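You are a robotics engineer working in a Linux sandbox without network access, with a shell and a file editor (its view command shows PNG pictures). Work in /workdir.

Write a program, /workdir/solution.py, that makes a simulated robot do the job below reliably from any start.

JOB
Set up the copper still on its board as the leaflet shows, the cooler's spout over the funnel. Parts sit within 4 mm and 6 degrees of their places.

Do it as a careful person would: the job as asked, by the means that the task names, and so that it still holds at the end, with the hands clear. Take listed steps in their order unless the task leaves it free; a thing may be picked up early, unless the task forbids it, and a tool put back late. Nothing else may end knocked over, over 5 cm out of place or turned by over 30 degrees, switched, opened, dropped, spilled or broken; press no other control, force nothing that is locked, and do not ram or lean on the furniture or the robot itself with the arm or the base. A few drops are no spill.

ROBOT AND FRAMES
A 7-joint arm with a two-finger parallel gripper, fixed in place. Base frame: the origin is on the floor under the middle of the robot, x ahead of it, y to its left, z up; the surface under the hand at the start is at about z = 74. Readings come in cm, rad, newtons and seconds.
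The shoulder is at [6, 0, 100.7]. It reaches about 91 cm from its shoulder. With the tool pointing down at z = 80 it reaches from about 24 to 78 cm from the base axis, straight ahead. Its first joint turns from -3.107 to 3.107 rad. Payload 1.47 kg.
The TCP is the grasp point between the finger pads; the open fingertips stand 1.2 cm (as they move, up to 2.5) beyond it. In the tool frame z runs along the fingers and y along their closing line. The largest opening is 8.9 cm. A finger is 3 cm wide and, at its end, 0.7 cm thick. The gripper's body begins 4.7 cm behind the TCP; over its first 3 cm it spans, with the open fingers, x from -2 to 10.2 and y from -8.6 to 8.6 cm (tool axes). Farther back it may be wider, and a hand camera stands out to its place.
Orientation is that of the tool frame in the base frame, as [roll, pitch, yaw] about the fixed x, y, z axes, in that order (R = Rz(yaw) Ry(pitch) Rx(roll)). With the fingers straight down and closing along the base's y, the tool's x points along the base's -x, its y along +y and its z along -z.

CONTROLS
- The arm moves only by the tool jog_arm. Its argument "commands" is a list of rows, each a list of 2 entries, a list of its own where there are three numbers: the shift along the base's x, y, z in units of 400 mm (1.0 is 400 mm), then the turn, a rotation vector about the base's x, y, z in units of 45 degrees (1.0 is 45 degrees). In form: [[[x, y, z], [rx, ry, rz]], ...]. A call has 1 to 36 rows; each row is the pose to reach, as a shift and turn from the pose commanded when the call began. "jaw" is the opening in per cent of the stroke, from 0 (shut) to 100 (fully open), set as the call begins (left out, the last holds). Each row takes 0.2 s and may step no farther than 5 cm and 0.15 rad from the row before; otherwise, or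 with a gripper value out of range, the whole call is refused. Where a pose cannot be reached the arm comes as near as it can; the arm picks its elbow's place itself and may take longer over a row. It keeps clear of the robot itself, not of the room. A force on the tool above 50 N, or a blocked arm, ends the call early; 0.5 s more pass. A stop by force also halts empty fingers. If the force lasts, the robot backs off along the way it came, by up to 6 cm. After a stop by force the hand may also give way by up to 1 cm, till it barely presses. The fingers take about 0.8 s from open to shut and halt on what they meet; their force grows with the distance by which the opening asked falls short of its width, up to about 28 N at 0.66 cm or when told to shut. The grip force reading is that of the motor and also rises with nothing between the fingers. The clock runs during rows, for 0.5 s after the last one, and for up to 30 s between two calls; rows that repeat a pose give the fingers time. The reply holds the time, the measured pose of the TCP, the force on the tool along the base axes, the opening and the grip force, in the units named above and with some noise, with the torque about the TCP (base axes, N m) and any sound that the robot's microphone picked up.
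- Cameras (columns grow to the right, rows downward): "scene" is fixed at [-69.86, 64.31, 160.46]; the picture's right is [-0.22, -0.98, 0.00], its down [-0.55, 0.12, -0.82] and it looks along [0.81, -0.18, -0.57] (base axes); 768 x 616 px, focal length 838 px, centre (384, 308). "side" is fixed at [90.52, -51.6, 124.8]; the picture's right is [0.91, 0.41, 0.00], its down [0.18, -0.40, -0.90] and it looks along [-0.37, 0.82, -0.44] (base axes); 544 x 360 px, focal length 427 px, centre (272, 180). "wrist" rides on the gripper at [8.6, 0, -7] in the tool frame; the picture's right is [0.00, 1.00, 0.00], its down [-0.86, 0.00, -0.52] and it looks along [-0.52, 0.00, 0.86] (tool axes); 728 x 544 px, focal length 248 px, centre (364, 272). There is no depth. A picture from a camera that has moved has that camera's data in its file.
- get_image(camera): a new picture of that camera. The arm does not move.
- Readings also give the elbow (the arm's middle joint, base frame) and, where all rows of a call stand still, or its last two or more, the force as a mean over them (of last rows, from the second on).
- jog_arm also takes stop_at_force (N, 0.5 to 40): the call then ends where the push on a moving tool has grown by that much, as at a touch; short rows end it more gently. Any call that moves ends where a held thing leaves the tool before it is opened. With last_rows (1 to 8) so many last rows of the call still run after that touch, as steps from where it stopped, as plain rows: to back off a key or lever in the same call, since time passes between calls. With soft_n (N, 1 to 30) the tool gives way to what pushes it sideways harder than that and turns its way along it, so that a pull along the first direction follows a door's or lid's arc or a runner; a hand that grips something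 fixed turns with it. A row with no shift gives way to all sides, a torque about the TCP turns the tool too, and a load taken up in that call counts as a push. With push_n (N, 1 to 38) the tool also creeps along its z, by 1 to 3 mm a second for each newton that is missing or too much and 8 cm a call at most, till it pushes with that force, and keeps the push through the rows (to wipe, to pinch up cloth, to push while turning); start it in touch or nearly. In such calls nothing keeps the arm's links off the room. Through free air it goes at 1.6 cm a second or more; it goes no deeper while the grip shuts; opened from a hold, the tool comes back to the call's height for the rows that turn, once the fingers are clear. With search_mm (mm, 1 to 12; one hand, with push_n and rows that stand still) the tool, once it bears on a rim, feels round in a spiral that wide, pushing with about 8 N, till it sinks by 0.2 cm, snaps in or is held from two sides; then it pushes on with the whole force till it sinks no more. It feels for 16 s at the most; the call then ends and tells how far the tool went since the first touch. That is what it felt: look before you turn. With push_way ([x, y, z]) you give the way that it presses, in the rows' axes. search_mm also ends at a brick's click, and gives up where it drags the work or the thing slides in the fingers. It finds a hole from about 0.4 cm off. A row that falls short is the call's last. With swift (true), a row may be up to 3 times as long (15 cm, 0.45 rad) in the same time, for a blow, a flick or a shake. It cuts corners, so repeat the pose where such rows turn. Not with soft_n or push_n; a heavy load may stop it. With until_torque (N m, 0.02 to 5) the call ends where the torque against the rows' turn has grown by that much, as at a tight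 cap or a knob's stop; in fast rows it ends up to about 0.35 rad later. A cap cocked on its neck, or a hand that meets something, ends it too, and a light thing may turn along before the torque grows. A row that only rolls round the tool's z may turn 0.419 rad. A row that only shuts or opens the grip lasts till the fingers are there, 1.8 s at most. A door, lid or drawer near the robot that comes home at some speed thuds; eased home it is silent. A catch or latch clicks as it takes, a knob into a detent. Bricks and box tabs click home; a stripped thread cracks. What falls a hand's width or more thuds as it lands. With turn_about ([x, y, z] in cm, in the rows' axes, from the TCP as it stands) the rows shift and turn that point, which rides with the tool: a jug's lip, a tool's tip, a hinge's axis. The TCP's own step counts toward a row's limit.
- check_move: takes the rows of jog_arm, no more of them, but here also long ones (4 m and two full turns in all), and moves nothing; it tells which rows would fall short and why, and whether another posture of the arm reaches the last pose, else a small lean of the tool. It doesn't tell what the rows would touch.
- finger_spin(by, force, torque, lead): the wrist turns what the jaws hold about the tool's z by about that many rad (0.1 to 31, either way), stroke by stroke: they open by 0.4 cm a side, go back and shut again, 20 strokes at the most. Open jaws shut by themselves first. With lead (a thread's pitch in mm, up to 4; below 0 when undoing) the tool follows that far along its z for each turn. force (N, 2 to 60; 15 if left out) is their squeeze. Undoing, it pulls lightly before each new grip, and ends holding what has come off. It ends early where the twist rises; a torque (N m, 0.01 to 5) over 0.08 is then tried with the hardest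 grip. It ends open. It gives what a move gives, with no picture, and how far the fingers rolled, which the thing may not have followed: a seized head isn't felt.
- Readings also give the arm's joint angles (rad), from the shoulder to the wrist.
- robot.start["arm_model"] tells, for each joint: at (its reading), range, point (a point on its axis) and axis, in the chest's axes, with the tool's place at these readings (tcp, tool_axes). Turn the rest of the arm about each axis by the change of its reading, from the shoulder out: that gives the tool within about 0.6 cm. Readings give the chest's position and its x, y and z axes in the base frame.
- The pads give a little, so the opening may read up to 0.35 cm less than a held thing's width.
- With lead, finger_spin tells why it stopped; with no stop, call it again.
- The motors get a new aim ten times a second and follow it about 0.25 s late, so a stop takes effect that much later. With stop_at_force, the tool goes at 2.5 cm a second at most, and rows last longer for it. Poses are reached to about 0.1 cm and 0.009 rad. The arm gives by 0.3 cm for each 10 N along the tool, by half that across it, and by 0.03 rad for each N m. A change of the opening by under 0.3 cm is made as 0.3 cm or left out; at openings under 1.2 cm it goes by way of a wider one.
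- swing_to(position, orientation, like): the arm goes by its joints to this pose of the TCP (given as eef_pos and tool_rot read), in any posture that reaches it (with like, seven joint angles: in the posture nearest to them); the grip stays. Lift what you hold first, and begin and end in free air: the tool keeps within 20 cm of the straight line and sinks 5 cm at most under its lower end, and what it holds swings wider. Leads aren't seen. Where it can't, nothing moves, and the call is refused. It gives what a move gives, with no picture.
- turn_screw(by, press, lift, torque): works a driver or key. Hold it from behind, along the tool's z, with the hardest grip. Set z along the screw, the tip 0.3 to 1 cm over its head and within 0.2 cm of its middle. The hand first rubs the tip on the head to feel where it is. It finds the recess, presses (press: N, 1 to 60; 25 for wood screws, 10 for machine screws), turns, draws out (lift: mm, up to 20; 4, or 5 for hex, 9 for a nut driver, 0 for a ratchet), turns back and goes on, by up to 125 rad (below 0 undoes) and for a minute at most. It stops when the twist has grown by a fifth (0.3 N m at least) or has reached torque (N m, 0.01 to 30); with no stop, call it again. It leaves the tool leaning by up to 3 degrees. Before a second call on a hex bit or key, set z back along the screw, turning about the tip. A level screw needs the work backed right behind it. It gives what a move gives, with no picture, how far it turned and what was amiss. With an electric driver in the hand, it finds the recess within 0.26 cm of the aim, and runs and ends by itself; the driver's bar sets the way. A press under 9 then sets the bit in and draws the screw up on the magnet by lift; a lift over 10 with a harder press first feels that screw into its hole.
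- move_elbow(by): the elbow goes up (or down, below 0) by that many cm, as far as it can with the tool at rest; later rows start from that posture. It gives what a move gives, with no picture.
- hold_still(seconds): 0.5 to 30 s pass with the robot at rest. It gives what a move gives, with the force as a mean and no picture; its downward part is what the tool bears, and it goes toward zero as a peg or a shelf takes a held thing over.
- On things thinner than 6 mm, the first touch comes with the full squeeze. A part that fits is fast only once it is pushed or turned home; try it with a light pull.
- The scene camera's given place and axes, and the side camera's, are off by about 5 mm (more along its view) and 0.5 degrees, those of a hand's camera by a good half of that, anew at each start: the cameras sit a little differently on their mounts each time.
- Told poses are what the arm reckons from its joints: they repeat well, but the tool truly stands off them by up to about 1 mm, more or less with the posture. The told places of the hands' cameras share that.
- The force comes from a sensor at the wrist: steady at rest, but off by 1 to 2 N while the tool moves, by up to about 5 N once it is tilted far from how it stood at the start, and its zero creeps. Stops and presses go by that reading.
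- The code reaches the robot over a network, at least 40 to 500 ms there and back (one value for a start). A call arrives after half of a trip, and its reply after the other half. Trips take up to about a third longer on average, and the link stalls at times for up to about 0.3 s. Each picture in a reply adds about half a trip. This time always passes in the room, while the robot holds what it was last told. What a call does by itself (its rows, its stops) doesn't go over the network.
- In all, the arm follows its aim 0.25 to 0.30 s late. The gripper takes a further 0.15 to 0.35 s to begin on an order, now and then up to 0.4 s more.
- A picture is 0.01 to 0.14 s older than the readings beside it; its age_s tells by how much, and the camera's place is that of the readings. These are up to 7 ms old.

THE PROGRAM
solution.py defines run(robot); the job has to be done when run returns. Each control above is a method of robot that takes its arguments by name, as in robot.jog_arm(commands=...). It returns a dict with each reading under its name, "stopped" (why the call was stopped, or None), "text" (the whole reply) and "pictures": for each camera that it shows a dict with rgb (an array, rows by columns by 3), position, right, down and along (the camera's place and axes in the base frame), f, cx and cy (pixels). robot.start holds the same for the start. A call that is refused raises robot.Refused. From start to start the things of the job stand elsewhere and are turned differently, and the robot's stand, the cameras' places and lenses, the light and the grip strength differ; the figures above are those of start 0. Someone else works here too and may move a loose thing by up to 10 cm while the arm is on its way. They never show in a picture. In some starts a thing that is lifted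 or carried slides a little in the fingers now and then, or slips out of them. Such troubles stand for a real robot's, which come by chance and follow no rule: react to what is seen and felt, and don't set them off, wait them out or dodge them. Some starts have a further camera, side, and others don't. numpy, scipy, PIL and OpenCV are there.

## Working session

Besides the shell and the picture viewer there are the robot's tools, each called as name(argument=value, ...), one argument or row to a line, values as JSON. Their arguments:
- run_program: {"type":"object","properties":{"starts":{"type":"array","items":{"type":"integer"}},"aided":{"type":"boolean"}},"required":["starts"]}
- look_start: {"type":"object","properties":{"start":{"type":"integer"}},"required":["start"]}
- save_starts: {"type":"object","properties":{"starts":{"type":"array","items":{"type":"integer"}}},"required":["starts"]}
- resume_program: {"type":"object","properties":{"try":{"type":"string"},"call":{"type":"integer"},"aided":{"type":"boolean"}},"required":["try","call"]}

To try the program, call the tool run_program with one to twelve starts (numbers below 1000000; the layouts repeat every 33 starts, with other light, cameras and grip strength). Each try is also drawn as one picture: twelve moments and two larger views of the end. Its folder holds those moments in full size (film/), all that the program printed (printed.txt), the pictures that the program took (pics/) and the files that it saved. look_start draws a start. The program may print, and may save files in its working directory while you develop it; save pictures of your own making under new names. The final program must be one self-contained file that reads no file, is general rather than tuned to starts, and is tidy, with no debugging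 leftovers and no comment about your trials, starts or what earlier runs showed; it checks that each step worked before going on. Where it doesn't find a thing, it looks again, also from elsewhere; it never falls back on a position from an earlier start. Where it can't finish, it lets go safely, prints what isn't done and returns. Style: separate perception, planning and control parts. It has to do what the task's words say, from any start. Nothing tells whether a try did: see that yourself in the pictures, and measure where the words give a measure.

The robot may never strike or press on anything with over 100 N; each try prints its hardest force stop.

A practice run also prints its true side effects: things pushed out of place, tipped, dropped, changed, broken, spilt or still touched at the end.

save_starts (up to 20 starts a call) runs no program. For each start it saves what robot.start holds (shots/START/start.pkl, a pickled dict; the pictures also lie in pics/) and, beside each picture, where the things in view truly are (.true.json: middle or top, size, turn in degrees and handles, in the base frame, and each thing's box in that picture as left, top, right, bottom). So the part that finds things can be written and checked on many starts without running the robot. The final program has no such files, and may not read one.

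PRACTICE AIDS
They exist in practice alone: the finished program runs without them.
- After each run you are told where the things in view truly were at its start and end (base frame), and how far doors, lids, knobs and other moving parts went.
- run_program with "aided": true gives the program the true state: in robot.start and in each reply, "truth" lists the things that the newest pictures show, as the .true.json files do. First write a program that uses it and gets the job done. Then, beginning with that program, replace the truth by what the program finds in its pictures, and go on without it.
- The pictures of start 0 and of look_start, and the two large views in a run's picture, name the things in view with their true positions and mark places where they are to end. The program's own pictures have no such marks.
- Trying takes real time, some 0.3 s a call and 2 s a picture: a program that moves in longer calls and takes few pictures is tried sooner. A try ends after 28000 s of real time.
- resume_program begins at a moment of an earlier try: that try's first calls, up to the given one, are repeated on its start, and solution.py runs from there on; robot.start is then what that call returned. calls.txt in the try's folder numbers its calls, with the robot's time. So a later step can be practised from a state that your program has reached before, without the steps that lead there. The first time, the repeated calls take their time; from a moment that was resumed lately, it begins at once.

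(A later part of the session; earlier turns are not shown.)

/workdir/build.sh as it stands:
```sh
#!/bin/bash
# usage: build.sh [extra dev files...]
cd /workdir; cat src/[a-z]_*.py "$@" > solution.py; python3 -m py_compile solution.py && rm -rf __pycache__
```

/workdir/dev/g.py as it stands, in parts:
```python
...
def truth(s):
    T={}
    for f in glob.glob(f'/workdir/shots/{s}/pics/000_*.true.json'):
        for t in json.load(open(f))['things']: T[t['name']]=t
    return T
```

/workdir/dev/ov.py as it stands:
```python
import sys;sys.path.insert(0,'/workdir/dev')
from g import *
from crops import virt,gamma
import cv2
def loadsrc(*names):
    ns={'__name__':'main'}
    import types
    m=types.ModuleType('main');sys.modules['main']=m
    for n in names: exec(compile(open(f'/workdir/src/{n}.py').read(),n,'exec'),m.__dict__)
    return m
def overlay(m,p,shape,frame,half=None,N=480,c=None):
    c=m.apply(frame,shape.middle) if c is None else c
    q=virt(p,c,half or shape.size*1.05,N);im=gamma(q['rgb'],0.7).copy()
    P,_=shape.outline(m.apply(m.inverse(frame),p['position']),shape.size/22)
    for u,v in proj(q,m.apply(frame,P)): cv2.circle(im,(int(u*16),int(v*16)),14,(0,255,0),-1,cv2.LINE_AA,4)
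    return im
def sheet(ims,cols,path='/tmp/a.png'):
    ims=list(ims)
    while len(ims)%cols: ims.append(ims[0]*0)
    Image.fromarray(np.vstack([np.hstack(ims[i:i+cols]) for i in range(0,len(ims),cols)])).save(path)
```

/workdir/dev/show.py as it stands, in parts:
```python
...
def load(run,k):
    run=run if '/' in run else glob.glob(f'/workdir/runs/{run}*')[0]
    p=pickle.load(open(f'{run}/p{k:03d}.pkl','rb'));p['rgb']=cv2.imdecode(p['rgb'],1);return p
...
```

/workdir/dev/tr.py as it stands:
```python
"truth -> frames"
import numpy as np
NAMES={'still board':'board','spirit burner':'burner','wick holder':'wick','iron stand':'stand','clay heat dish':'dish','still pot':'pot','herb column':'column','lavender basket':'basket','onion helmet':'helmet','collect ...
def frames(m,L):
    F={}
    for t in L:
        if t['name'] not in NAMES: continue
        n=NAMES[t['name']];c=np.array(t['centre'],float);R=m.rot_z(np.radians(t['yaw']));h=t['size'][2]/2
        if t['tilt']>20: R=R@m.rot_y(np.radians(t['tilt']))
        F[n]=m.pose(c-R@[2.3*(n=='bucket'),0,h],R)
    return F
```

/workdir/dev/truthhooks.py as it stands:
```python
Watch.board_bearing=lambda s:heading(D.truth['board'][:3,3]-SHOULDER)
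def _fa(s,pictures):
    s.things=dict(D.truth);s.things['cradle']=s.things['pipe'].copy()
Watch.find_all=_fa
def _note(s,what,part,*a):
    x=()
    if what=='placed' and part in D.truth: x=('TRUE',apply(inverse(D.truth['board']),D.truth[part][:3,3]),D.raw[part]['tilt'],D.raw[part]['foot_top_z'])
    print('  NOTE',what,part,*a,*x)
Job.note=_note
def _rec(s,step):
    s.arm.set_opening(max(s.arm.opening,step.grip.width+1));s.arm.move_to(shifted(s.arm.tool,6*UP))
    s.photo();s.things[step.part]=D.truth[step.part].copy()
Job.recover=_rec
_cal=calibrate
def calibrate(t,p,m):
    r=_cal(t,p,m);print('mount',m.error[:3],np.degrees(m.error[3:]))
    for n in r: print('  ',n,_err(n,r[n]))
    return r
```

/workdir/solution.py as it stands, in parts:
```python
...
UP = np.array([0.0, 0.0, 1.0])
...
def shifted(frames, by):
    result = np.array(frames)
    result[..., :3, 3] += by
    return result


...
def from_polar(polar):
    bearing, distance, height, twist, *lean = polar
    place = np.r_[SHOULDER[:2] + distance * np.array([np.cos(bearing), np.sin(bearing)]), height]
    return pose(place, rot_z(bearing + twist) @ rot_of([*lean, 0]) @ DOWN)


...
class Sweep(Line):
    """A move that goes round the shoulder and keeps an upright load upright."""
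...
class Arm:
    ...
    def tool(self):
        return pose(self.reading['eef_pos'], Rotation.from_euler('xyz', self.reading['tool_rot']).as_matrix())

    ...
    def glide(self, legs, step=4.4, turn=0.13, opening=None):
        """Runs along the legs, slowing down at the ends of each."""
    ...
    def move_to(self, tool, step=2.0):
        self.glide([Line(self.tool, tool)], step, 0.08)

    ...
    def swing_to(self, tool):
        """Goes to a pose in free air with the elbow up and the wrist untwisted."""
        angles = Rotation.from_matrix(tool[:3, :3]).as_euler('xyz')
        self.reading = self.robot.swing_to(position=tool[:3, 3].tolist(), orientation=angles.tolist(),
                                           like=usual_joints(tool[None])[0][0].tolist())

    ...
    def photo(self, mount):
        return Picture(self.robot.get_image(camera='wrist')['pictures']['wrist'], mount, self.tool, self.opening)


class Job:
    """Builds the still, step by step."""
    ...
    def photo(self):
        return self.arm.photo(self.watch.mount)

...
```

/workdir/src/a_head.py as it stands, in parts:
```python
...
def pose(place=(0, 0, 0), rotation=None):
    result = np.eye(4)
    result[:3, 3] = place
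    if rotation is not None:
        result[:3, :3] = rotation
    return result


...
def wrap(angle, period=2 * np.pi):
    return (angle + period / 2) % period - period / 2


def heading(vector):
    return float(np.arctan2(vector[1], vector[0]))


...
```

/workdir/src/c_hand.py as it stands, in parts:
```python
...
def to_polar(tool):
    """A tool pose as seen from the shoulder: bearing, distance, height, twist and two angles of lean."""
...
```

```bash
cd /workdir; sed -n '/== pot/,$p' runs/011_start5/printed.txt | cut -c1-200
```

```text
== pot call 61 tilt 0 [ 0.34 34.46 83.3  -0.13  0.    0.  ] [-0.03 50.55 93.1   0.03 -0.   -0.  ] low 7.20 0.3s
  call 62 jog_arm {'jaw': 93.5} -> [38.5  11.48 90.35] F [ 0.1 -0.2  0.2] open 8.32 0.0 
 [pic 19 call 63 180s]
  follow pot sup 0.93 n 253 moved [ 0.08 -0.03  0.  ] 0.0deg doubt [0.01 0.01 0.02] err [-0.01  0.02  0.  ] lean 0.0/0
  call 64 jog_arm {'stop_at_force': 4.0} -> [38.58 11.42 83.3 ] F [ 0.  -0.1 -0.1] open 8.32 0.1 
  call 65 jog_arm {'jaw': 0.0} -> [38.56 11.39 83.3 ] F [ 0.  -0.2  0. ] open 6.07 28.1 
 [pic 20 call 68 201s]
  in_hand pot sup 0.95 n 256 moved [-0.01  0.02 -0.01] 0.2deg doubt [0.01 0.01 0.01] err [-0.05  0.02  0.05] lean 0.2/1
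  settle dish sup 0.83 n 99 moved [-0.    0.02  0.  ] 0.0deg doubt [0.01 0.02 0.01] err [ 0.   -0.04  0.03] lean 0.0/0
  call 69 jog_arm {'stop_at_force': 3.0} -> [56.53 -1.48 93.13] F [-0.3 -0.3 -1.8] open 6.07 27.7 stopped in row 17: the force on the tool changed by as much 
  NOTE touch pot [0.01 0.03 0.02]
  call 70 jog_arm {'jaw': 93.5} -> [56.53 -1.48 93.14] F [ 0.2 -0.3  0.1] open 8.32 0.0 
 [pic 21 call 72 212s]
  follow pot sup 0.95 n 255 moved [ 0.1   0.01 -0.  ] 0.0deg doubt [0.01 0.01 0.02] err [0.06 0.03 0.02] lean 0.0/0
  NOTE placed pot [-0.05  0.03  0.02] TRUE [-12.5   0.    9.8] 0 [83.8, 92.2]
== column call 72 tilt 0 [-0.28 33.89 79.52  0.08  0.    0.  ] [-0.03 50.58 96.62  0.03 -0.   -0.  ] low 3.40 0.5s
  call 73 jog_arm {'jaw': 92.3} -> [38.53 -9.55 86.52] F [ 0.  -0.3  0. ] open 8.32 0.1 
 [pic 22 call 74 218s]
  follow column sup 0.94 n 226 moved [ 0.09 -0.    0.01] 0.0deg doubt [0.01 0.01 0.02] err [ 0.02 -0.03  0.01] lean 0.0/0
  call 75 jog_arm {'stop_at_force': 4.0} -> [38.6  -9.59 79.55] F [ 0.  -0.3 -0.1] open 8.32 0.1 
  call 76 jog_arm {'jaw': 0.0} -> [38.62 -9.59 79.57] F [ 0.1 -0.1 -0.1] open 5.77 27.7 
 [pic 23 call 79 234s]
  in_hand column sup 0.96 n 195 moved [-0.05 -0.06  0.  ] 0.3deg doubt [0.02 0.01 0.01] err [-0.01  0.03  0.01] lean 0.6/0
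  settle pot sup 0.91 n 183 moved [-0.02 -0.01 -0.  ] 0.0deg doubt [0.01 0.01 0.01] err [0.04 0.02 0.02] lean 0.0/0
  call 80 jog_arm {'stop_at_force': 3.0} -> [56.49 -1.51 96.56] F [ 0.4 -0.4  0.2] open 5.74 27.4 stopped in row 19: the force on the tool changed by as much 
  NOTE touch column [-0.06 -0.04 -0.08]
  call 81 jog_arm {'jaw': 92.3} -> [56.49 -1.51 96.56] F [ 0.3 -0.2  0.2] open 8.21 0.2 
 [pic 24 call 83 246s]
  follow column sup 0.94 n 225 moved [-0.03  0.02 -0.  ] 0.0deg doubt [0.01 0.01 0.02] err [-0.04 -0.    0.02] lean 0.0/0
  NOTE placed column [-0.02 -0.06 -0.08] TRUE [-12.5   0.   17. ] 0 [91.0, 96.8]
== basket call 83 tilt 0 [-0.49 40.35 81.   -0.02  0.    0.  ] [-0.03 50.49 99.75  0.03 -0.   -0.  ] low 4.50 0.8s
  call 84 jog_arm {'jaw': 42.8} -> [ 41.61 -18.94  88.02] F [ 0.  -0.3  0. ] open 3.81 0.1 
 [pic 25 call 85 252s]
  follow basket sup 0.87 n 162 moved [0.06 0.   0.01] 0.0deg doubt [0.02 0.01 0.02] err [-0.   -0.02  0.01] lean 0.0/0
  call 86 jog_arm {'stop_at_force': 4.0} -> [ 41.76 -18.92  81.04] F [ 0.1 -0.3 -0.2] open 3.81 0.1 
  call 87 jog_arm {'jaw': 0.0} -> [ 41.76 -18.92  81.04] F [ 0.4 -0.3  0.1] open 1.41 27.6 
 [pic 26 call 90 268s]
  in_hand basket sup 0.93 n 162 moved [0.01 0.05 0.2 ] 1.9deg doubt [0.04 0.02 0.05] err [0.12 0.01 0.19] lean 1.9/0
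  settle column sup 0.84 n 143 moved [-0.01  0.01  0.  ] 0.0deg doubt [0.02 0.01 0.01] err [-0.04  0.    0.02] lean 0.0/0
  call 91 jog_arm {'stop_at_force': 3.0} -> [56.26 -1.49 99.67] F [ 0.3 -0.5  0.1] open 1.41 28.2 stopped in row 27: the force on the tool changed by as much 
  NOTE touch basket [-0.01 -0.    0.09]
  call 92 jog_arm {'jaw': 42.8} -> [56.26 -1.49 99.67] F [ 0.1 -0.4  0.1] open 3.77 0.1 
 [pic 27 call 94 281s]
  follow basket sup 0.84 n 111 moved [ 0.05 -0.01 -0.  ] 0.0deg doubt [0.02 0.01 0.02] err [ 0.17 -0.01  0.24] lean 0.0/0
  NOTE placed basket [-0.01 -0.06  0.09] TRUE [-12.5  -0.2  18.6] 0 [92.6, 98.6]
== helmet call 94 tilt 0 [-0.64 46.26 82.44  0.05  0.    0.  ] [ -0.03  50.48 104.24   0.03  -0.    -0.  ] low 5.95 0.7s
  call 95 jog_arm {'jaw': 52.9} -> [ 42.97 -27.68  89.41] F [ 0.1 -0.4  0.2] open 4.66 0.1 
 [pic 28 call 96 286s]
  follow helmet sup 0.94 n 117 moved [-0.01  0.01 -0.  ] 0.0deg doubt [0.02 0.01 0.02] err [-0.06  0.02 -0.  ] lean 0.0/0
  call 97 jog_arm {'stop_at_force': 4.0} -> [ 43.1  -27.63  82.43] F [ 0.1 -0.2  0.2] open 4.66 0.0 
  call 98 jog_arm {'jaw': 0.0} -> [ 43.09 -27.64  82.45] F [ 0.  -0.5  0.3] open 2.29 27.8 
 [pic 29 call 101 301s]
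  in_hand helmet sup 0.93 n 99 moved [0.05 0.06 0.02] 0.2deg doubt [0.03 0.02 0.04] err [ 0.02 -0.01  0.07] lean 0.0/0
  settle column sup 0.66 n 116 moved [ 0.05 -0.01 -0.  ] 0.0deg doubt [0.02 0.02 0.01] err [ 0.01 -0.01  0.02] lean 0.0/0
  call 102 jog_arm {'stop_at_force': 3.0} -> [ 56.46  -1.41 104.03] F [ 0.5 -0.3  0.5] open 2.29 28.1 stopped in row 27: the force on the tool changed by as much 
  NOTE touch helmet [-0.02  0.06 -0.18]
  call 103 jog_arm {'jaw': 52.9} -> [ 56.46  -1.41 104.03] F [ 0.3 -0.2  0.2] open 4.74 0.1 
 [pic 30 call 105 314s]
  follow helmet sup 0.89 n 117 moved [ 0.01 -0.   -0.  ] 0.0deg doubt [0.02 0.01 0.02] err [ 0.   -0.03  0.02] lean 0.0/0
  NOTE placed helmet [-0.1  -0.02 -0.18] TRUE [-12.6   0.   21.6] 0 [95.6, 103.0]
== flask call 105 tilt 0 [-0.74 36.97 80.74  0.13  0.    0.  ] [-0.53 58.65 82.34  0.01 -0.   -0.  ] low 4.25 0.4s
  call 106 jog_arm {'jaw': 54.1} -> [ 33.24 -24.91  87.65] F [ 0.4 -0.3  0.1] open 4.74 0.0 
 [pic 31 call 107 319s]
  follow flask sup 0.78 n 168 moved [0.03 0.03 0.  ] 0.0deg doubt [0.02 0.02 0.02] err [-0.05  0.02  0.  ] lean 0.0/0
  call 108 jog_arm {'stop_at_force': 4.0} -> [ 33.36 -24.87  80.84] F [ 0.1 -0.4  0.2] open 4.74 0.0 
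  call 109 jog_arm {'jaw': 0.0} -> [ 33.35 -24.86  80.84] F [ 0.3 -0.4  0.2] open 2.48 28.2 
 [pic 32 call 112 333s]
  in_hand flask sup 0.79 n 182 moved [ 0.09 -0.04  0.12] 0.1deg doubt [0.04 0.02 0.05] err [ 0.07 -0.1   0.11] lean 0.3/0
  settle board sup 0.90 n 369 moved [-0.02  0.04  0.02] 0.1deg doubt [0.01 0.01 0.01] err [0.03 0.01 0.02] lean 0.0/0 dyaw -0.0
  call 113 jog_arm {'stop_at_force': 3.0} -> [ 56.41 -29.64  82.43] F [ 0.7 -0.5  0.3] open 2.48 28.1 stopped in row 14: the force on the tool changed by as much 
  NOTE touch flask [-0.04 -0.02  0.09]
  call 114 jog_arm {'jaw': 54.1} -> [ 56.41 -29.64  82.43] F [ 0.4 -0.3  0.1] open 4.81 0.0 
 [pic 33 call 116 344s]
  follow flask sup 0.70 n 175 moved [-0.12 -0.03 -0.  ] 0.0deg doubt [0.02 0.02 0.02] err [-0.02 -0.11  0.11] lean 0.0/0
  NOTE placed flask [ 0.03 -0.15  0.09] TRUE [15.6 -0.1  1.6] 0 [75.6, 81.2]
== funnel call 116 tilt 0 [ 0.05 23.25 77.99  0.07  0.    0.  ] [-0.53 58.49 83.71  0.01  0.    0.  ] low 1.65 1.3s
  call 117 jog_arm {'jaw': 76.6} -> [29.22  1.23 84.9 ] F [ 0.3 -0.2  0.1] open 6.81 0.0 
 [pic 34 call 118 352s]
  follow funnel sup 0.97 n 149 moved [0.14 0.01 0.01] 0.0deg doubt [0.01 0.01 0.02] err [ 0.05 -0.01  0.01] lean 0.0/0
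  call 119 jog_arm {'stop_at_force': 4.0} -> [29.34  1.14 78.06] F [ 0.4 -0.3  0.1] open 6.81 0.1 
  call 120 jog_arm {'jaw': 0.0} -> [29.36  1.13 78.1 ] F [ 0.3 -0.6  0.2] open 4.37 27.6 
 [pic 35 call 123 369s]
  in_hand funnel sup 0.92 n 163 moved [-0.09 -0.02 -0.03] 0.7deg doubt [0.04 0.01 0.04] err [ 0.03 -0.03  0.07] lean 1.0/1
  settle flask sup 0.68 n 177 moved [ 0.02  0.02 -0.  ] 0.0deg doubt [0.02 0.01 0.01] err [-0.   -0.09  0.11] lean 0.0/0
  call 124 jog_arm {'stop_at_force': 3.0} -> [ 56.39 -29.73  83.8 ] F [ 0.4 -0.1  0.5] open 4.37 27.6 stopped in row 20: the force on the tool changed by as much 
  NOTE touch funnel [-0.   -0.03  0.  ]
  call 125 jog_arm {'jaw': 76.6} -> [ 56.39 -29.73  83.8 ] F [ 0.5 -0.2  0.1] open 6.77 0.1 
 [pic 36 call 127 383s]
  follow funnel sup 0.97 n 146 moved [-0.03  0.01  0.01] 0.0deg doubt [0.01 0.01 0.02] err [-0.02 -0.03  0.03] lean 0.0/0
  NOTE placed funnel [ 0.04 -0.15  0.01] TRUE [15.7 -0.1  5.7] 0 [79.7, 83.5]
== pedestal call 127 tilt 10 [-0.61 72.94 82.59 -0.05  0.   -0.17] [-0.39 54.72 84.21 -0.13  0.   -0.17] low 6.81 0.8s
  call 128 jog_arm {'jaw': 100.0} -> [ 64.7  -41.24  89.46] F [ 0.2 -0.2 -0.2] open 8.88 0.0 
 [pic 37 call 129 389s]
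  follow pedestal sup 0.95 n 296 moved [ 0.03  0.04 -0.01] 0.0deg doubt [0.01 0.01 0.01] err [-0.04 -0.03 -0.01] lean 0.0/0
  call 130 jog_arm {'stop_at_force': 4.0} -> [ 65.67 -41.96  82.58] F [0.4 0.  0.1] open 8.88 0.2 
  call 131 jog_arm {'jaw': 0.0} -> [ 65.67 -41.95  82.61] F [ 0.3  0.  -0.1] open 7.92 27.1 
 [pic 38 call 134 403s]
  in_hand pedestal sup 0.87 n 362 moved [ 0.   -0.02 -0.03] 0.1deg doubt [0.01 0.01 0.01] err [-0.01  0.02 -0.04] lean 0.1/0
  settle board sup 0.79 n 260 moved [-0.02 -0.02 -0.  ] 0.0deg doubt [0.01 0.01 0.01] err [ 0.   -0.01  0.02] lean 0.0/0 dyaw -0.1
  call 135 jog_arm {'stop_at_force': 3.0} -> [ 56.54 -21.03  84.22] F [ 0.4 -0.5 -0.2] open 7.92 27.6 stopped in row 15: the force on the tool changed by as much 
  NOTE touch pedestal [ 0.02 -0.01 -0.02]
  call 136 jog_arm {'jaw': 100.0} -> [ 56.54 -21.03  84.22] F [ 0.1 -0.2 -0.1] open 8.88 0.0 
 [pic 39 call 138 413s]
  follow pedestal sup 0.95 n 292 moved [-0.02  0.02  0.  ] 0.0deg doubt [0.01 0.01 0.01] err [ 0.01  0.   -0.01] lean 0.0/0
  NOTE placed pedestal [-0.01  0.01 -0.02] TRUE [7.  0.  1.6] 0 [75.6, 84.8]
== bucket call 138 tilt 0 [-0.74 57.39 82.93  0.1   0.    0.  ] [-0.32 55.4  93.14 -0.21  0.    0.  ] low 6.45 0.3s
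  call 139 jog_arm {'jaw': 36.0} -> [ 48.37 -38.7   89.9 ] F [ 0.5 -0.3  0. ] open 3.18 0.1 
 [pic 40 call 140 417s]
  follow bucket sup 0.93 n 311 moved [-0.03 -0.04 -0.01] 0.3deg doubt [0.01 0.01 0.01] err [ 0.   -0.03 -0.01] lean 0.0/0 dyaw -0.1
  call 141 jog_arm {'stop_at_force': 4.0} -> [ 48.47 -38.68  82.91] F [ 0.2 -0.1 -0.2] open 3.18 0.2 
  call 142 jog_arm {'jaw': 0.0} -> [ 48.37 -38.88  83.2 ] F [-1.3 -1.3  3.4] open 0.59 28.0 
 [pic 41 call 145 431s]
  in_hand bucket sup 0.69 n 283 moved [ 0.34  0.6  -0.43] 6.5deg doubt [0.05 0.02 0.07] err [-0.19 -0.06  0.01] lean 5.0/5 dyaw -4.4
  settle pedestal sup 0.81 n 147 moved [-0.01 -0.    0.  ] 0.0deg doubt [0.01 0.01 0.01] err [ 0.    0.   -0.01] lean 0.0/0
 [pic 42 call 147 435s]
  in_hand bucket sup 0.85 n 283 moved [0.08 0.05 0.05] 1.3deg doubt [0.01 0.02 0.02] err [-0.23 -0.01  0.13] lean 0.5/0 dyaw -6.0
  settle pedestal sup 0.78 n 167 moved [-0.01 -0.03  0.  ] 0.0deg doubt [0.01 0.01 0.01] err [-0.01 -0.03 -0.01] lean 0.0/0
  call 148 jog_arm {'stop_at_force': 3.0} -> [ 58.32 -17.08  93.17] F [ 0.4 -0.3 -2. ] open 0.55 27.5 stopped in row 16: the force on the tool changed by as much 
  NOTE touch bucket [0.06 0.01 0.03]
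  call 149 jog_arm {'jaw': 36.0} -> [ 58.32 -17.08  93.18] F [ 0.4 -0.3  0. ] open 3.18 0.0 
 [pic 43 call 151 445s]
  follow bucket sup 0.90 n 304 moved [ 0.01  0.02 -0.02] 0.2deg doubt [0.01 0.01 0.01] err [-0.17 -0.02  0.03] lean 0.0/0 dyaw -6.2
  NOTE placed bucket [0.01 0.04 0.02] TRUE [ 7.01 -0.04 10.2 ] 0 [84.2, 92.8]
== coil call 151 tilt 0 [-0.96 43.51 85.99  0.1   0.    0.  ] [-0.39 54.73 97.31 -0.13  0.    0.  ] low 9.50 0.5s
  call 152 jog_arm {'jaw': 52.9} -> [ 30.86 -35.66  92.92] F [ 0.4 -0.2 -0.1] open 4.66 0.1 
 [pic 44 call 153 450s]
  follow coil sup 0.83 n 191 moved [ 0.   -0.04 -0.  ] 0.0deg doubt [0.01 0.01 0.02] err [-0.04  0.02 -0.  ] lean 0.0/0
  call 154 jog_arm {'stop_at_force': 4.0} -> [ 30.96 -35.69  85.99] F [ 0.6 -0.3  0.1] open 4.66 0.1 
  call 155 jog_arm {'jaw': 0.0} -> [ 30.96 -35.68  85.99] F [ 0.6 -0.2  0.1] open 2.29 27.6 
 [pic 45 call 158 465s]
  in_hand coil sup 0.79 n 178 moved [-0.01  0.02  0.03] 0.2deg doubt [0.06 0.02 0.06] err [ 0.01 -0.05  0.02] lean 0.0/0
  settle bucket sup 0.77 n 213 moved [-0.03  0.02 -0.  ] 0.1deg doubt [0.01 0.01 0.01] err [-0.2  -0.    0.03] lean 0.0/0 dyaw -6.2
  call 159 jog_arm {'stop_at_force': 3.0} -> [ 56.55 -21.02  97.29] F [ 0.4 -0.3 -1.5] open 2.29 28.0 stopped in row 33: the force on the tool changed by as much 
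  NOTE touch coil [ 0.05 -0.02  0.01]
  call 160 jog_arm {'jaw': 52.9} -> [ 56.56 -21.02  97.29] F [ 0.3 -0.2  0. ] open 4.77 0.0 
 [pic 46 call 162 486s]
  follow coil sup 0.57 n 132 moved [0.04 0.02 0.  ] 0.0deg doubt [0.02 0.02 0.02] err [-0.02 -0.01  0.02] lean 0.0/0
  NOTE placed coil [0.   0.08 0.01] TRUE [ 7.   0.1 11.3] 0 [85.3, 96.9]
== pipe call 162 tilt 0 [-0.93 69.94 85.01 -2.21  0.    0.  ] [ -0.21  51.64 106.47  -1.36   0.     0.  ] low 8.06 0.4s
  call 163 jog_arm {'jaw': 40.5} -> [ 47.86 -56.09  92.06] F [ 0.7 -0.2  0.3] open 3.63 0.0 
 [pic 47 call 164 493s]
  follow pipe sup 0.77 n 258 moved [0.02 0.02 0.  ] 0.1deg doubt [0.04 0.01 0.02] err [ 0.09 -0.01  0.  ] lean 0.0/0 dyaw 0.1
  call 165 jog_arm {'stop_at_force': 4.0} -> [ 47.83 -55.99  84.9 ] F [0.3 0.  0.1] open 3.63 0.0 
  call 166 jog_arm {'jaw': 0.0} -> [ 47.84 -55.99  84.92] F [ 0.4 -0.4  0.2] open 1.18 27.9 
 [pic 48 call 169 509s]
  in_hand pipe sup 0.62 n 110 moved [-0.02 -0.01  0.27] 0.5deg doubt [0.19 0.02 0.15] err [-0.04  0.12  0.21] lean 0.6/0 dyaw -0.0
  settle helmet sup 0.00 n 8 moved [ 0. -0. -0.] 0.0deg doubt [0.04 0.04 0.01] err [ 0.   -0.03  0.02] lean 0.0/0
  settle coil sup 0.09 n 47 moved [ 0.  0. -0.] 0.0deg doubt [0.04 0.04 0.01] err [-0.02 -0.01  0.02] lean 0.0/0
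  call 170 jog_arm {'stop_at_force': 3.0} -> [ 56.56 -10.74 106.2 ] F [ 0.2  0.1 -0.1] open 1.18 27.9 stopped in row 18: the force on the tool changed by as much 
  NOTE touch pipe [0.03 0.01 0.11]
  call 171 jog_arm {'jaw': 40.5} -> [ 56.57 -10.75 106.2 ] F [ 0.3 -0.7  0.1] open 3.59 0.0 
 [pic 49 call 173 526s]
  follow pipe sup 0.71 n 258 moved [-0.04 -0.27 -0.01] 0.3deg doubt [0.01 0.04 0.02] err [-0.08 -0.23  0.27] lean 0.0/0 dyaw -0.5
  NOTE placed pipe [0.27 0.02 0.1 ] TRUE [-2.7   0.1  21.75] 0 [95.7, 107.0]
== thermometer call 173 tilt 0 [-0.58 32.35 77.76 -0.04  0.    0.  ] [ -0.04  50.46 108.72  -1.01   0.     0.  ] low 1.35 0.6s
  call 174 jog_arm {'jaw': 63.1} -> [ 32.95 -17.78  84.82] F [ 0.3 -0.4  0. ] open 5.59 0.0 
 [pic 50 call 175 531s]
  follow thermometer sup 0.79 n 117 moved [0.08 0.03 0.  ] 0.0deg doubt [0.01 0.01 0.02] err [-0.02  0.    0.  ] lean 0.0/0
  call 176 jog_arm {'stop_at_force': 4.0} -> [ 33.13 -17.8   77.78] F [-0.3 -0.3  2.6] open 5.59 0.1 
  call 177 jog_arm {'jaw': 0.0} -> [ 33.32 -17.77  78.08] F [1.8 3.3 8. ] open 3.26 27.8 
 [pic 51 call 180 548s]
  in_hand thermometer sup 0.72 n 88 moved [-0.07  0.13 -0.28] 1.1deg doubt [0.08 0.02 0.07] err [ 0.05  0.07 -0.01] lean 1.2/4
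  settle pipe sup 0.73 n 169 moved [ 0.12  0.02 -0.  ] 0.1deg doubt [0.01 0.02 0.01] err [ 0.04 -0.21  0.27] lean 0.0/0 dyaw -0.4
  call 181 jog_arm {'stop_at_force': 3.0} -> [ 56.62  -1.76 108.89] F [0.2 0.5 0.4] open 3.26 27.5 stopped in row 20: the force on the tool changed by as much 
  NOTE touch thermometer [ 0.02  0.09 -0.14]
  call 182 jog_arm {'jaw': 63.1} -> [ 56.62  -1.75 108.89] F [ 0.2 -0.2  0. ] open 5.62 0.0 
 [pic 52 call 184 572s]
  follow thermometer sup 0.80 n 114 moved [-0.05 -0.06  0.  ] 0.0deg doubt [0.01 0.02 0.02] err [-0.   -0.01  0.03] lean 0.0/0
  NOTE placed thermometer [ 0.2  -0.01 -0.13] TRUE [-12.3    0.    30.75] 0 [104.8, 108.3]
```

View /workdir/runs/011_start5/film.png

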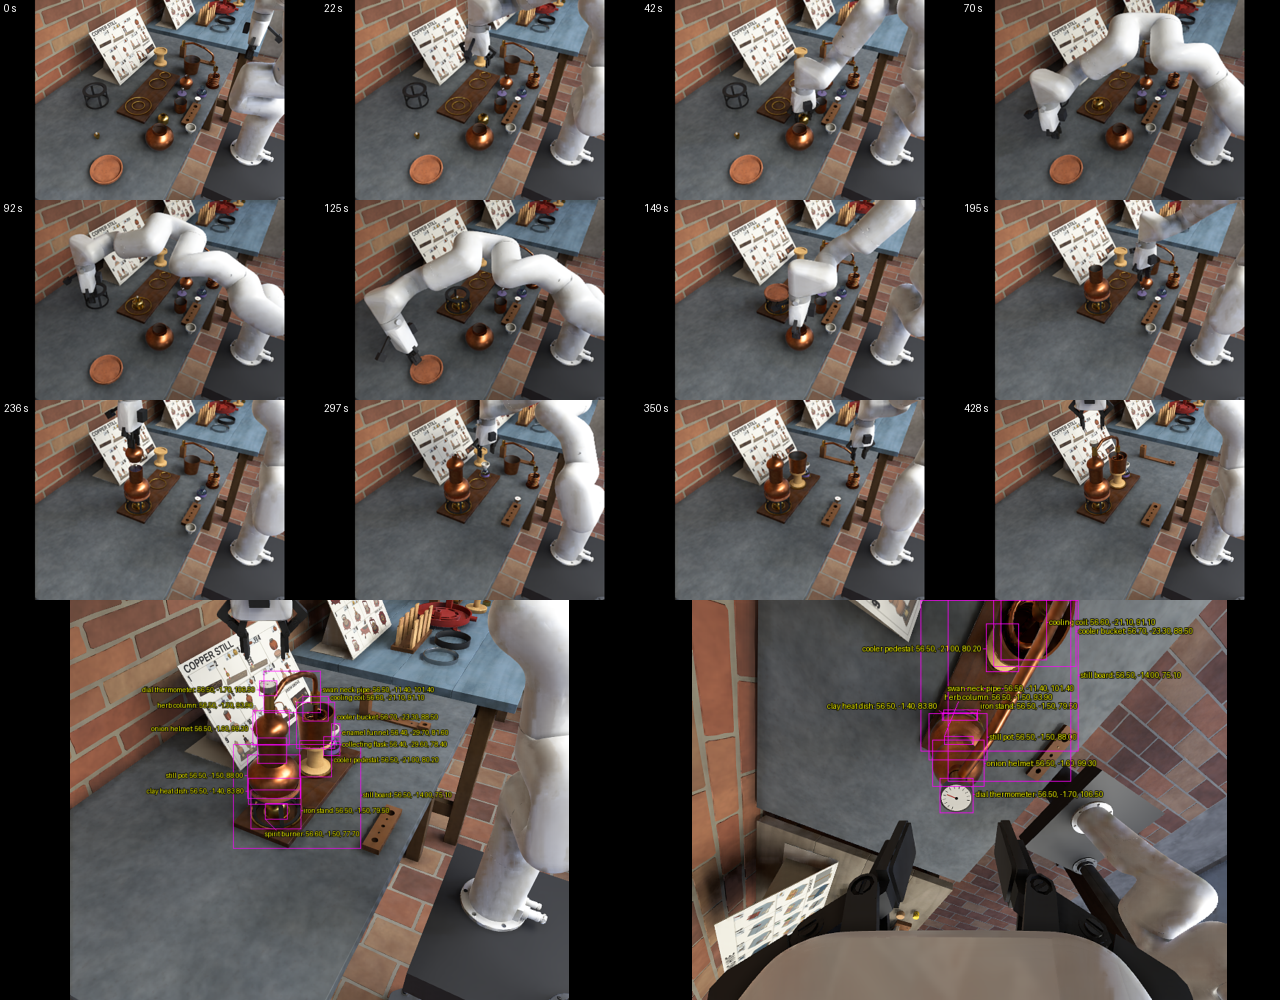

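```bash
cd /workdir
OMP_NUM_THREADS=1 python3 dev/show.py 011 40:bucket 41:bucket 42:bucket 43:bucket 47:pipe 48:pipe 49:pipe 50:thermometer:5
```

```text
(no output)
```

View /tmp/a.png

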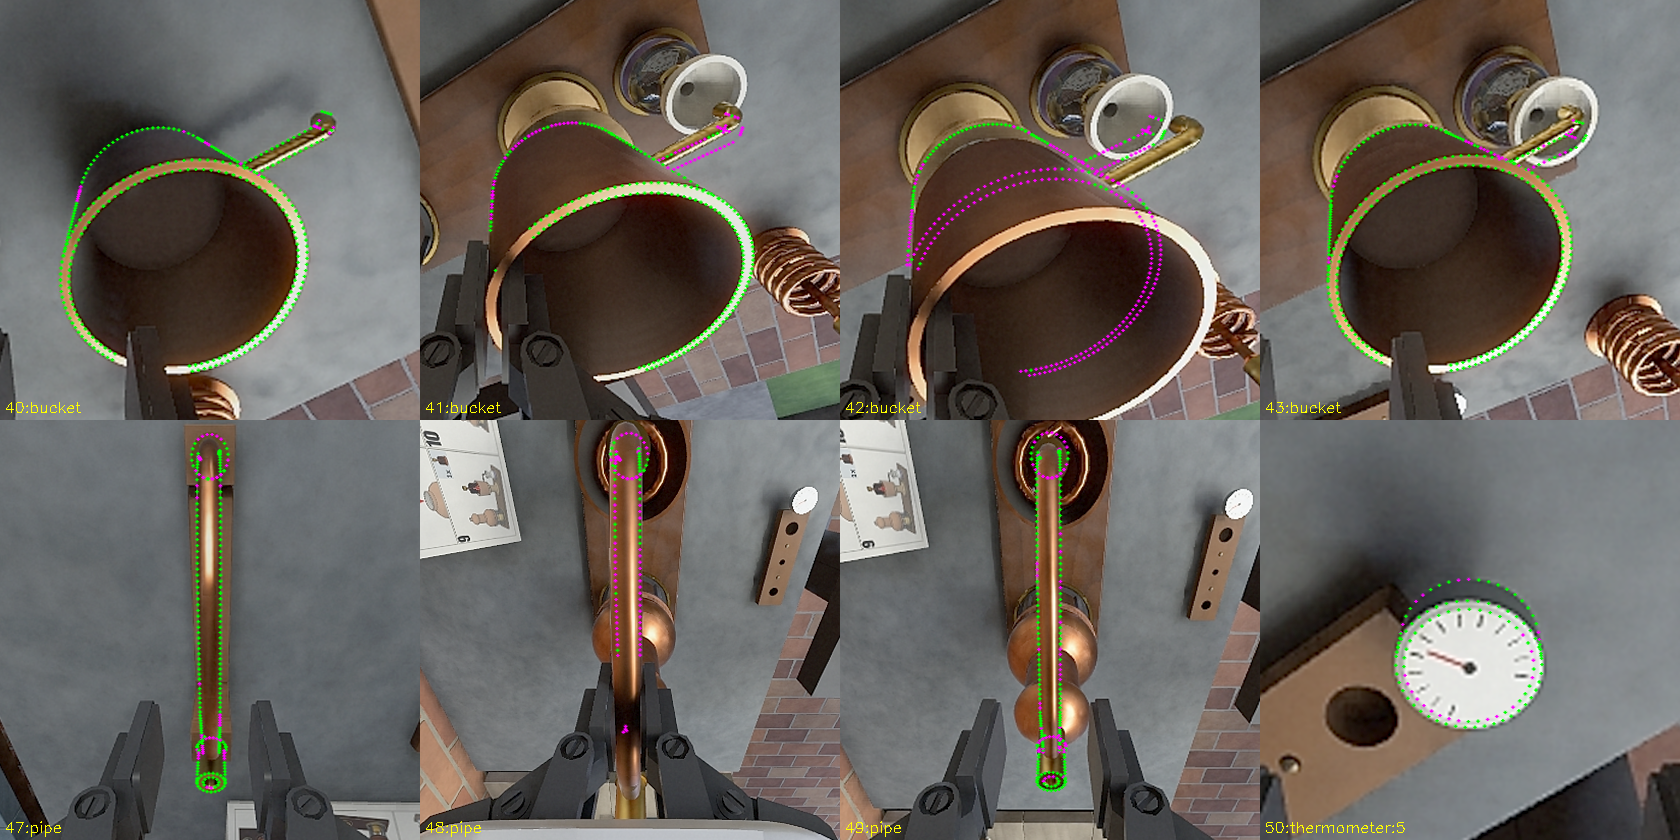

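```bash
cd /workdir; ls runs | tr '\n' ' '; ls runs/007_start34; cat dev/g.py; python3 - <<'E'
import pickle,glob,sys,numpy as np
sys.path.insert(0,'dev')
from ov import *
from tr import frames
np.set_printoptions(suppress=True,linewidth=200,precision=2)
m=loadsrc('a_head','b_shapes','c_hand')
for s in range(33):
    st=pickle.load(open(f'shots/{s}/start.pkl','rb'));F=frames(m,truth(s).values())
    t=np.array(st['eef_pos']);b=F['board'];az=m.heading(b[:3,3]-m.SHOULDER)
    P=np.array([f[:3,3] for f in F.values()])-m.SHOULDER
    A=m.wrap(np.arctan2(P[:,1],P[:,0])-az);R=np.hypot(P[:,0],P[:,1])
    print(s,len(F),'tool %.2f %.0f z%.0f'%(m.heading(t-m.SHOULDER),np.hypot(*(t-m.SHOULDER)[:2]),t[2]),'board %.2f %.0f'%(az,np.hypot(*(b[:3,3]-m.SHOULDER)[:2])),'rel %.2f %.2f R %.0f %.0f'%(A.min(),A.max(),R.min(),R.max()),'dist %.0f'%np.linalg.norm(P+m.SHOULDER-b[:3,3],axis=1).max(),list(st['pictures']))
E
```

```text
003_start0 004_start0 005_start0 006_start8 007_start34 007_start37 007_start45 007_start50 007_start51 007_start56 007_start57 007_start58 007_start59 007_start60 007_start63 007_start65 008_start5 009_start5 010_start5 011_start5 calls.txt
film
film.png
p000_survey.pkl
p001_survey.pkl
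p002_survey.pkl
p003_survey.pkl
p004_survey.pkl
p005_cal.pkl
p006_cal.pkl
p007_cal.pkl
pics
printed.txt
solution.py
start.pkl
import json,pickle,numpy as np,glob,os
from PIL import Image
def loadpic(path):
    p=json.load(open(path.replace('.png','.json')))
    p={k:(np.array(v) if isinstance(v,list) else v) for k,v in p.items()}
    p['rgb']=np.array(Image.open(path).convert('RGB'))
    return p
def ray(p,u,v):
    d=p['along']+p['right']*(u-p['cx'])/p['f']+p['down']*(v-p['cy'])/p['f']
    return d/np.linalg.norm(d)
def proj(p,X):
    d=np.asarray(X,float)-p['position']
    z=d@p['along']
    return np.stack([p['cx']+p['f']*(d@p['right'])/z,p['cy']+p['f']*(d@p['down'])/z],-1)
def tri(obs):
    A=np.zeros((3,3));b=np.zeros(3)
    for p,u,v in obs:
        d=ray(p,u,v);M=np.eye(3)-np.outer(d,d);A+=M;b+=M@p['position']
    return np.linalg.solve(A,b)
def onz(p,u,v,z):
    d=ray(p,u,v);return p['position']+d*(z-p['position'][2])/d[2]
def truth(s):
    T={}
    for f in glob.glob(f'/workdir/shots/{s}/pics/000_*.true.json'):
        for t in json.load(open(f))['things']: T[t['name']]=t
    return T
0 16 tool 0.23 40 z99 board 0.85 60 rel -0.90 0.57 R 30 82 dist 57 ['scene', 'wrist', 'side']
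1 16 tool -1.18 46 z102 board -0.36 58 rel -0.71 0.88 R 34 82 dist 47 ['scene', 'wrist', 'side']
2 16 tool 0.88 47 z98 board 0.39 65 rel -0.64 0.82 R 33 86 dist 47 ['scene', 'wrist', 'side']
3 16 tool -0.21 40 z100 board 0.42 68 rel -0.60 0.73 R 40 88 dist 45 ['scene', 'wrist', 'side']
4 16 tool 1.05 42 z107 board 0.56 72 rel -0.59 0.67 R 38 86 dist 45 ['scene', 'wrist', 'side']
5 16 tool -1.27 37 z98 board -0.27 52 rel -0.69 0.91 R 23 73 dist 47 ['scene', 'wrist', 'side']
6 16 tool -1.26 36 z100 board -0.36 55 rel -0.82 1.01 R 29 74 dist 50 ['scene', 'wrist', 'side']
7 16 tool 0.30 41 z101 board -0.43 58 rel -0.63 0.90 R 27 80 dist 48 ['scene', 'wrist', 'side']
8 16 tool 0.01 40 z107 board 0.11 56 rel -0.83 0.68 R 32 78 dist 50 ['scene', 'wrist', 'side']
9 16 tool 0.11 40 z101 board 0.52 67 rel -0.76 0.81 R 34 86 dist 60 ['scene', 'wrist', 'side']
10 16 tool 0.57 41 z105 board 0.47 60 rel -0.64 0.91 R 39 81 dist 48 ['scene', 'wrist', 'side']
11 16 tool 0.05 30 z109 board 0.39 64 rel -0.65 0.80 R 34 84 dist 48 ['scene', 'wrist', 'side']
12 16 tool 0.76 35 z99 board 0.57 69 rel -0.58 0.75 R 45 86 dist 48 ['scene', 'wrist', 'side']
13 16 tool -0.20 40 z103 board -0.46 56 rel -0.77 1.14 R 24 77 dist 53 ['scene', 'wrist', 'side']
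14 16 tool -0.22 41 z101 board 0.51 62 rel -0.67 0.70 R 37 78 dist 46 ['scene', 'wrist', 'side']
15 16 tool -0.57 48 z101 board -0.33 56 rel -0.75 0.92 R 33 74 dist 48 ['scene', 'wrist', 'side']
16 16 tool 1.49 46 z107 board 0.66 62 rel -0.78 0.73 R 30 82 dist 48 ['scene', 'wrist', 'side']
17 16 tool -0.74 45 z105 board -0.42 52 rel -0.70 1.09 R 22 83 dist 54 ['scene', 'wrist', 'side']
18 16 tool -0.57 48 z103 board -0.58 59 rel -0.67 0.94 R 32 86 dist 51 ['scene', 'wrist', 'side']
19 16 tool 0.01 32 z109 board 0.55 58 rel -0.70 0.75 R 31 81 dist 49 ['scene', 'wrist', 'side']
20 16 tool 1.20 45 z106 board 0.57 63 rel -0.74 0.86 R 34 84 dist 48 ['scene', 'wrist', 'side']
21 16 tool 0.20 40 z101 board -0.26 52 rel -0.79 1.09 R 26 75 dist 53 ['scene', 'wrist', 'side']
22 16 tool 0.62 41 z104 board 0.55 64 rel -0.61 0.84 R 36 81 dist 51 ['scene', 'wrist', 'side']
23 16 tool -0.43 41 z101 board -0.16 57 rel -0.99 0.87 R 24 71 dist 56 ['scene', 'wrist', 'side']
24 16 tool -0.11 42 z105 board -0.27 53 rel -0.82 0.87 R 26 73 dist 53 ['scene', 'wrist', 'side']
25 16 tool 1.16 46 z103 board 1.27 59 rel -0.65 0.72 R 36 81 dist 46 ['scene', 'wrist', 'side']
26 16 tool -0.59 48 z102 board -0.49 59 rel -0.62 1.05 R 30 87 dist 52 ['scene', 'wrist', 'side']
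27 16 tool -0.06 41 z101 board 0.62 58 rel -0.67 0.87 R 31 76 dist 51 ['scene', 'wrist', 'side']
28 16 tool 0.13 37 z108 board -0.39 50 rel -0.79 1.03 R 27 82 dist 59 ['scene', 'wrist', 'side']
29 16 tool 0.33 38 z105 board -0.43 60 rel -0.62 0.83 R 28 84 dist 45 ['scene', 'wrist', 'side']
30 16 tool 0.01 45 z108 board 0.49 63 rel -0.68 0.91 R 37 88 dist 56 ['scene', 'wrist', 'side']
31 16 tool 0.23 38 z102 board 0.47 62 rel -0.61 0.83 R 32 82 dist 47 ['scene', 'wrist', 'side']
32 16 tool -1.07 40 z106 board -0.55 67 rel -0.59 0.98 R 32 88 dist 56 ['scene', 'wrist', 'side']
```

```bash
cd /workdir; python3 - <<'E'
import pickle,glob,sys,numpy as np
sys.path.insert(0,'dev')
from ov import *
np.set_printoptions(suppress=True,linewidth=200,precision=2)
m=loadsrc('a_head','b_shapes','c_hand')
for f in sorted(glob.glob('runs/007_start34/p0*')):
    p=pickle.load(open(f,'rb'));print(f,list(p.keys()) if 'p000' in f else '',m.to_polar(m.pose(p['tcp'],p['R'])),p['rgb'].shape)
ims=[]
for s in (34,58,65):
    st=pickle.load(open(f'runs/007_start{s}/start.pkl','rb'))
    ims.append(cv2.resize(st['pictures']['scene']['rgb'],(546,408),interpolation=cv2.INTER_AREA))
    for k in (0,1):
        p=pickle.load(open(f'runs/007_start{s}/p00{k}_survey.pkl','rb'));ims.append(cv2.resize(p['rgb'],(546,408),interpolation=cv2.INTER_AREA))
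sheet(ims,3)
E
```

```text
runs/007_start34/p000_survey.pkl ['position', 'right', 'down', 'along', 'f', 'cx', 'cy', 'age_s', 'rgb', 'tcp', 'R', 'q', 'opening', 'truth'] [ -0.96  51.98 103.03   0.     0.    -0.5 ] (544, 728, 3)
runs/007_start34/p001_survey.pkl  [ -0.35  51.93 102.94  -0.    -0.    -0.5 ] (544, 728, 3)
runs/007_start34/p002_survey.pkl  [  0.26  52.   103.06   0.     0.    -0.51] (544, 728, 3)
runs/007_start34/p003_survey.pkl  [  0.87  52.01 102.97  -0.01  -0.    -0.5 ] (544, 728, 3)
runs/007_start34/p004_survey.pkl  [  1.48  51.93 103.02   0.01  -0.    -0.5 ] (544, 728, 3)
runs/007_start34/p005_cal.pkl  [-0.36 53.85 91.97 -0.   -0.    0.01] (544, 728, 3)
runs/007_start34/p006_cal.pkl  [-0.37 53.77 91.98 -2.1   0.   -0.  ] (544, 728, 3)
runs/007_start34/p007_cal.pkl  [-0.36 53.74 92.01  2.1  -0.    0.01] (544, 728, 3)
```

View /tmp/a.png

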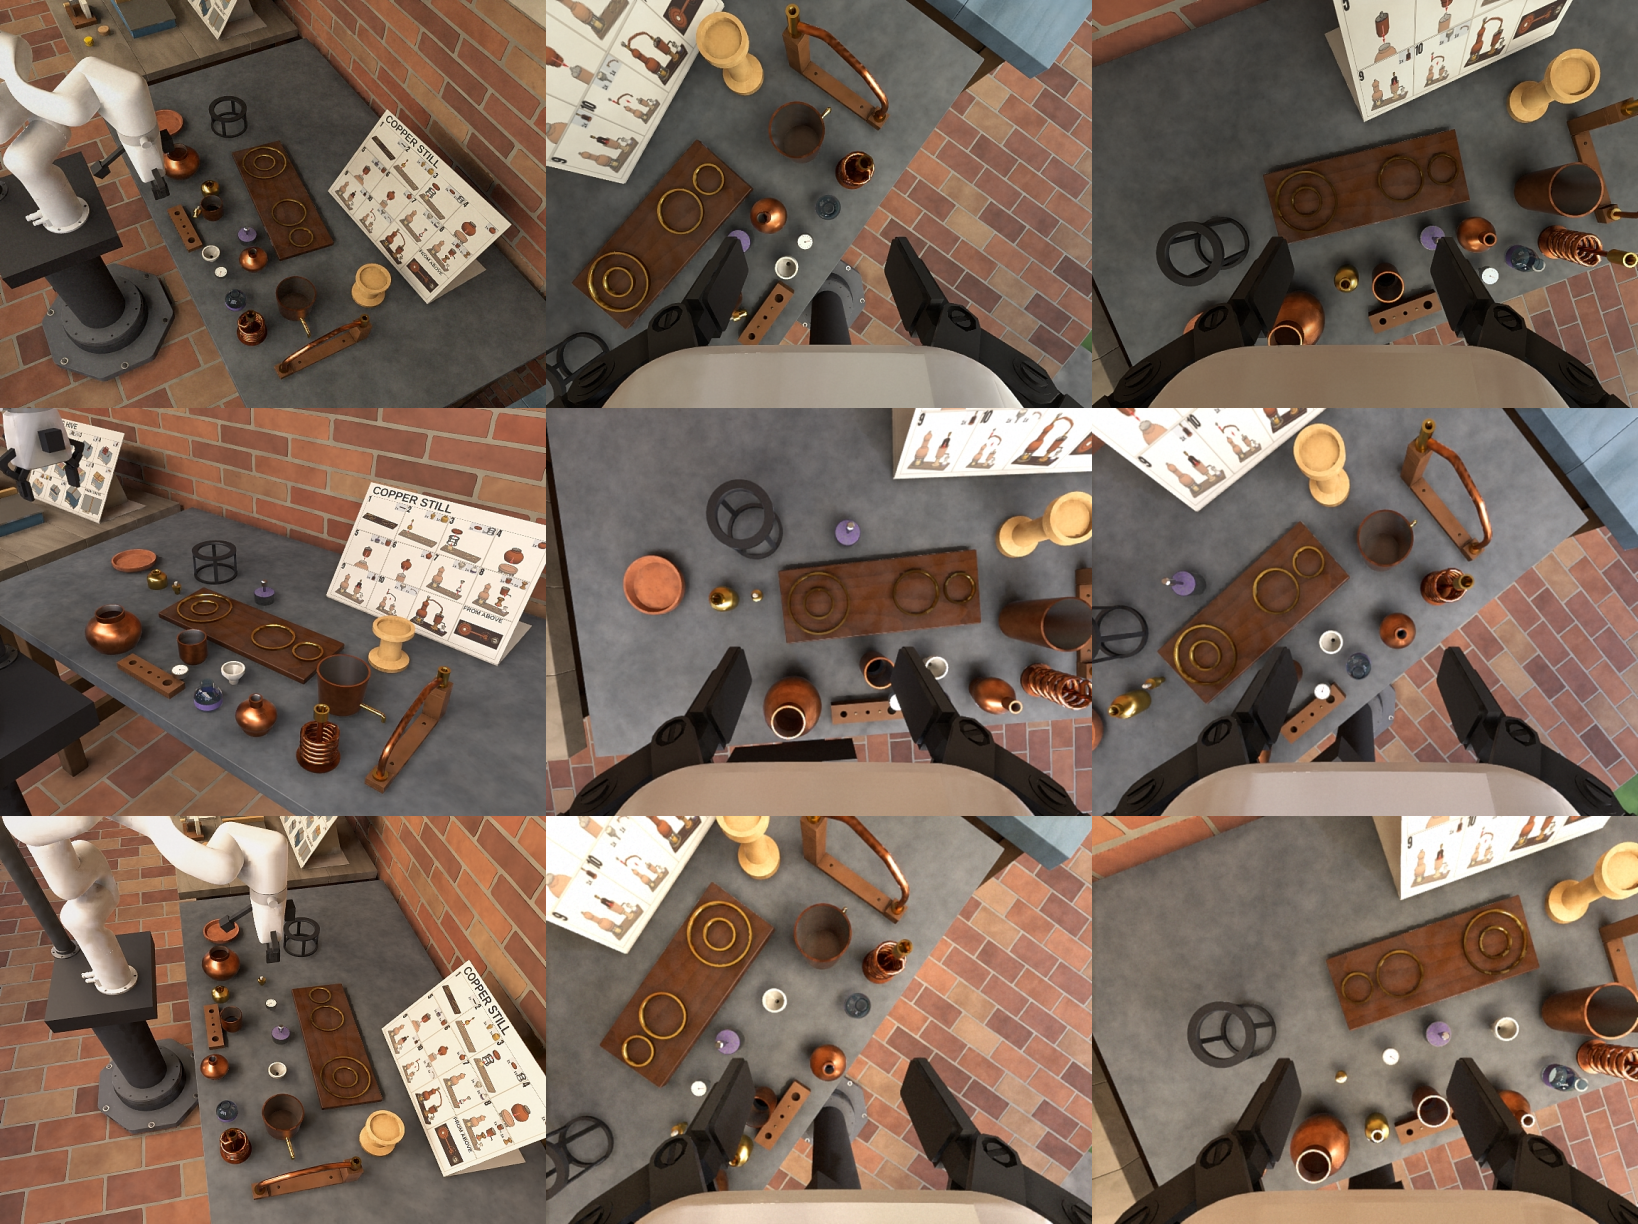

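```bash
cd /workdir; cat > dev/x_survey.py <<'E'
def _survey(self):
    arm=self.arm
    arm.move_to(shifted(arm.tool, UP * max(0, 107 - arm.tool[2, 3])), 4.0)
    bearing = to_polar(arm.tool)[0]
    arm.swing_to(from_polar([bearing, 48, 107, 0, 0, -0.5]))
    middle = self.watch.board_bearing()
    side = 1 if bearing < middle else -1
    for offset, distance, height, twist, lean in SURVEY:
        arm.glide([Sweep(arm.tool, from_polar([middle + side * offset, distance, height, side*twist, 0, lean]))])
        self.photo()
SURVEY=[(-0.6,57,104,0,-0.55),(0,57,104,0,-0.55),(0.6,57,104,0,-0.55),(0.6,38,102,0,-0.45),(0,48,97,1.9,-0.1),(0,48,97,-1.9,-0.1),(-0.6,38,102,0,-0.45)]
Job.run=_survey
E
./build.sh dev/hooks.py dev/truthhooks.py dev/x_survey.py; sed -i 's/print(. \[pic %d call %d %ds\].%(D.n,D.calls,time.time()-D.t0));//' solution.py; tail -3 solution.py
```

```text
        self.photo()
SURVEY=[(-0.6,57,104,0,-0.55),(0,57,104,0,-0.55),(0.6,57,104,0,-0.55),(0.6,38,102,0,-0.45),(0,48,97,1.9,-0.1),(0,48,97,-1.9,-0.1),(-0.6,38,102,0,-0.45)]
Job.run=_survey
```

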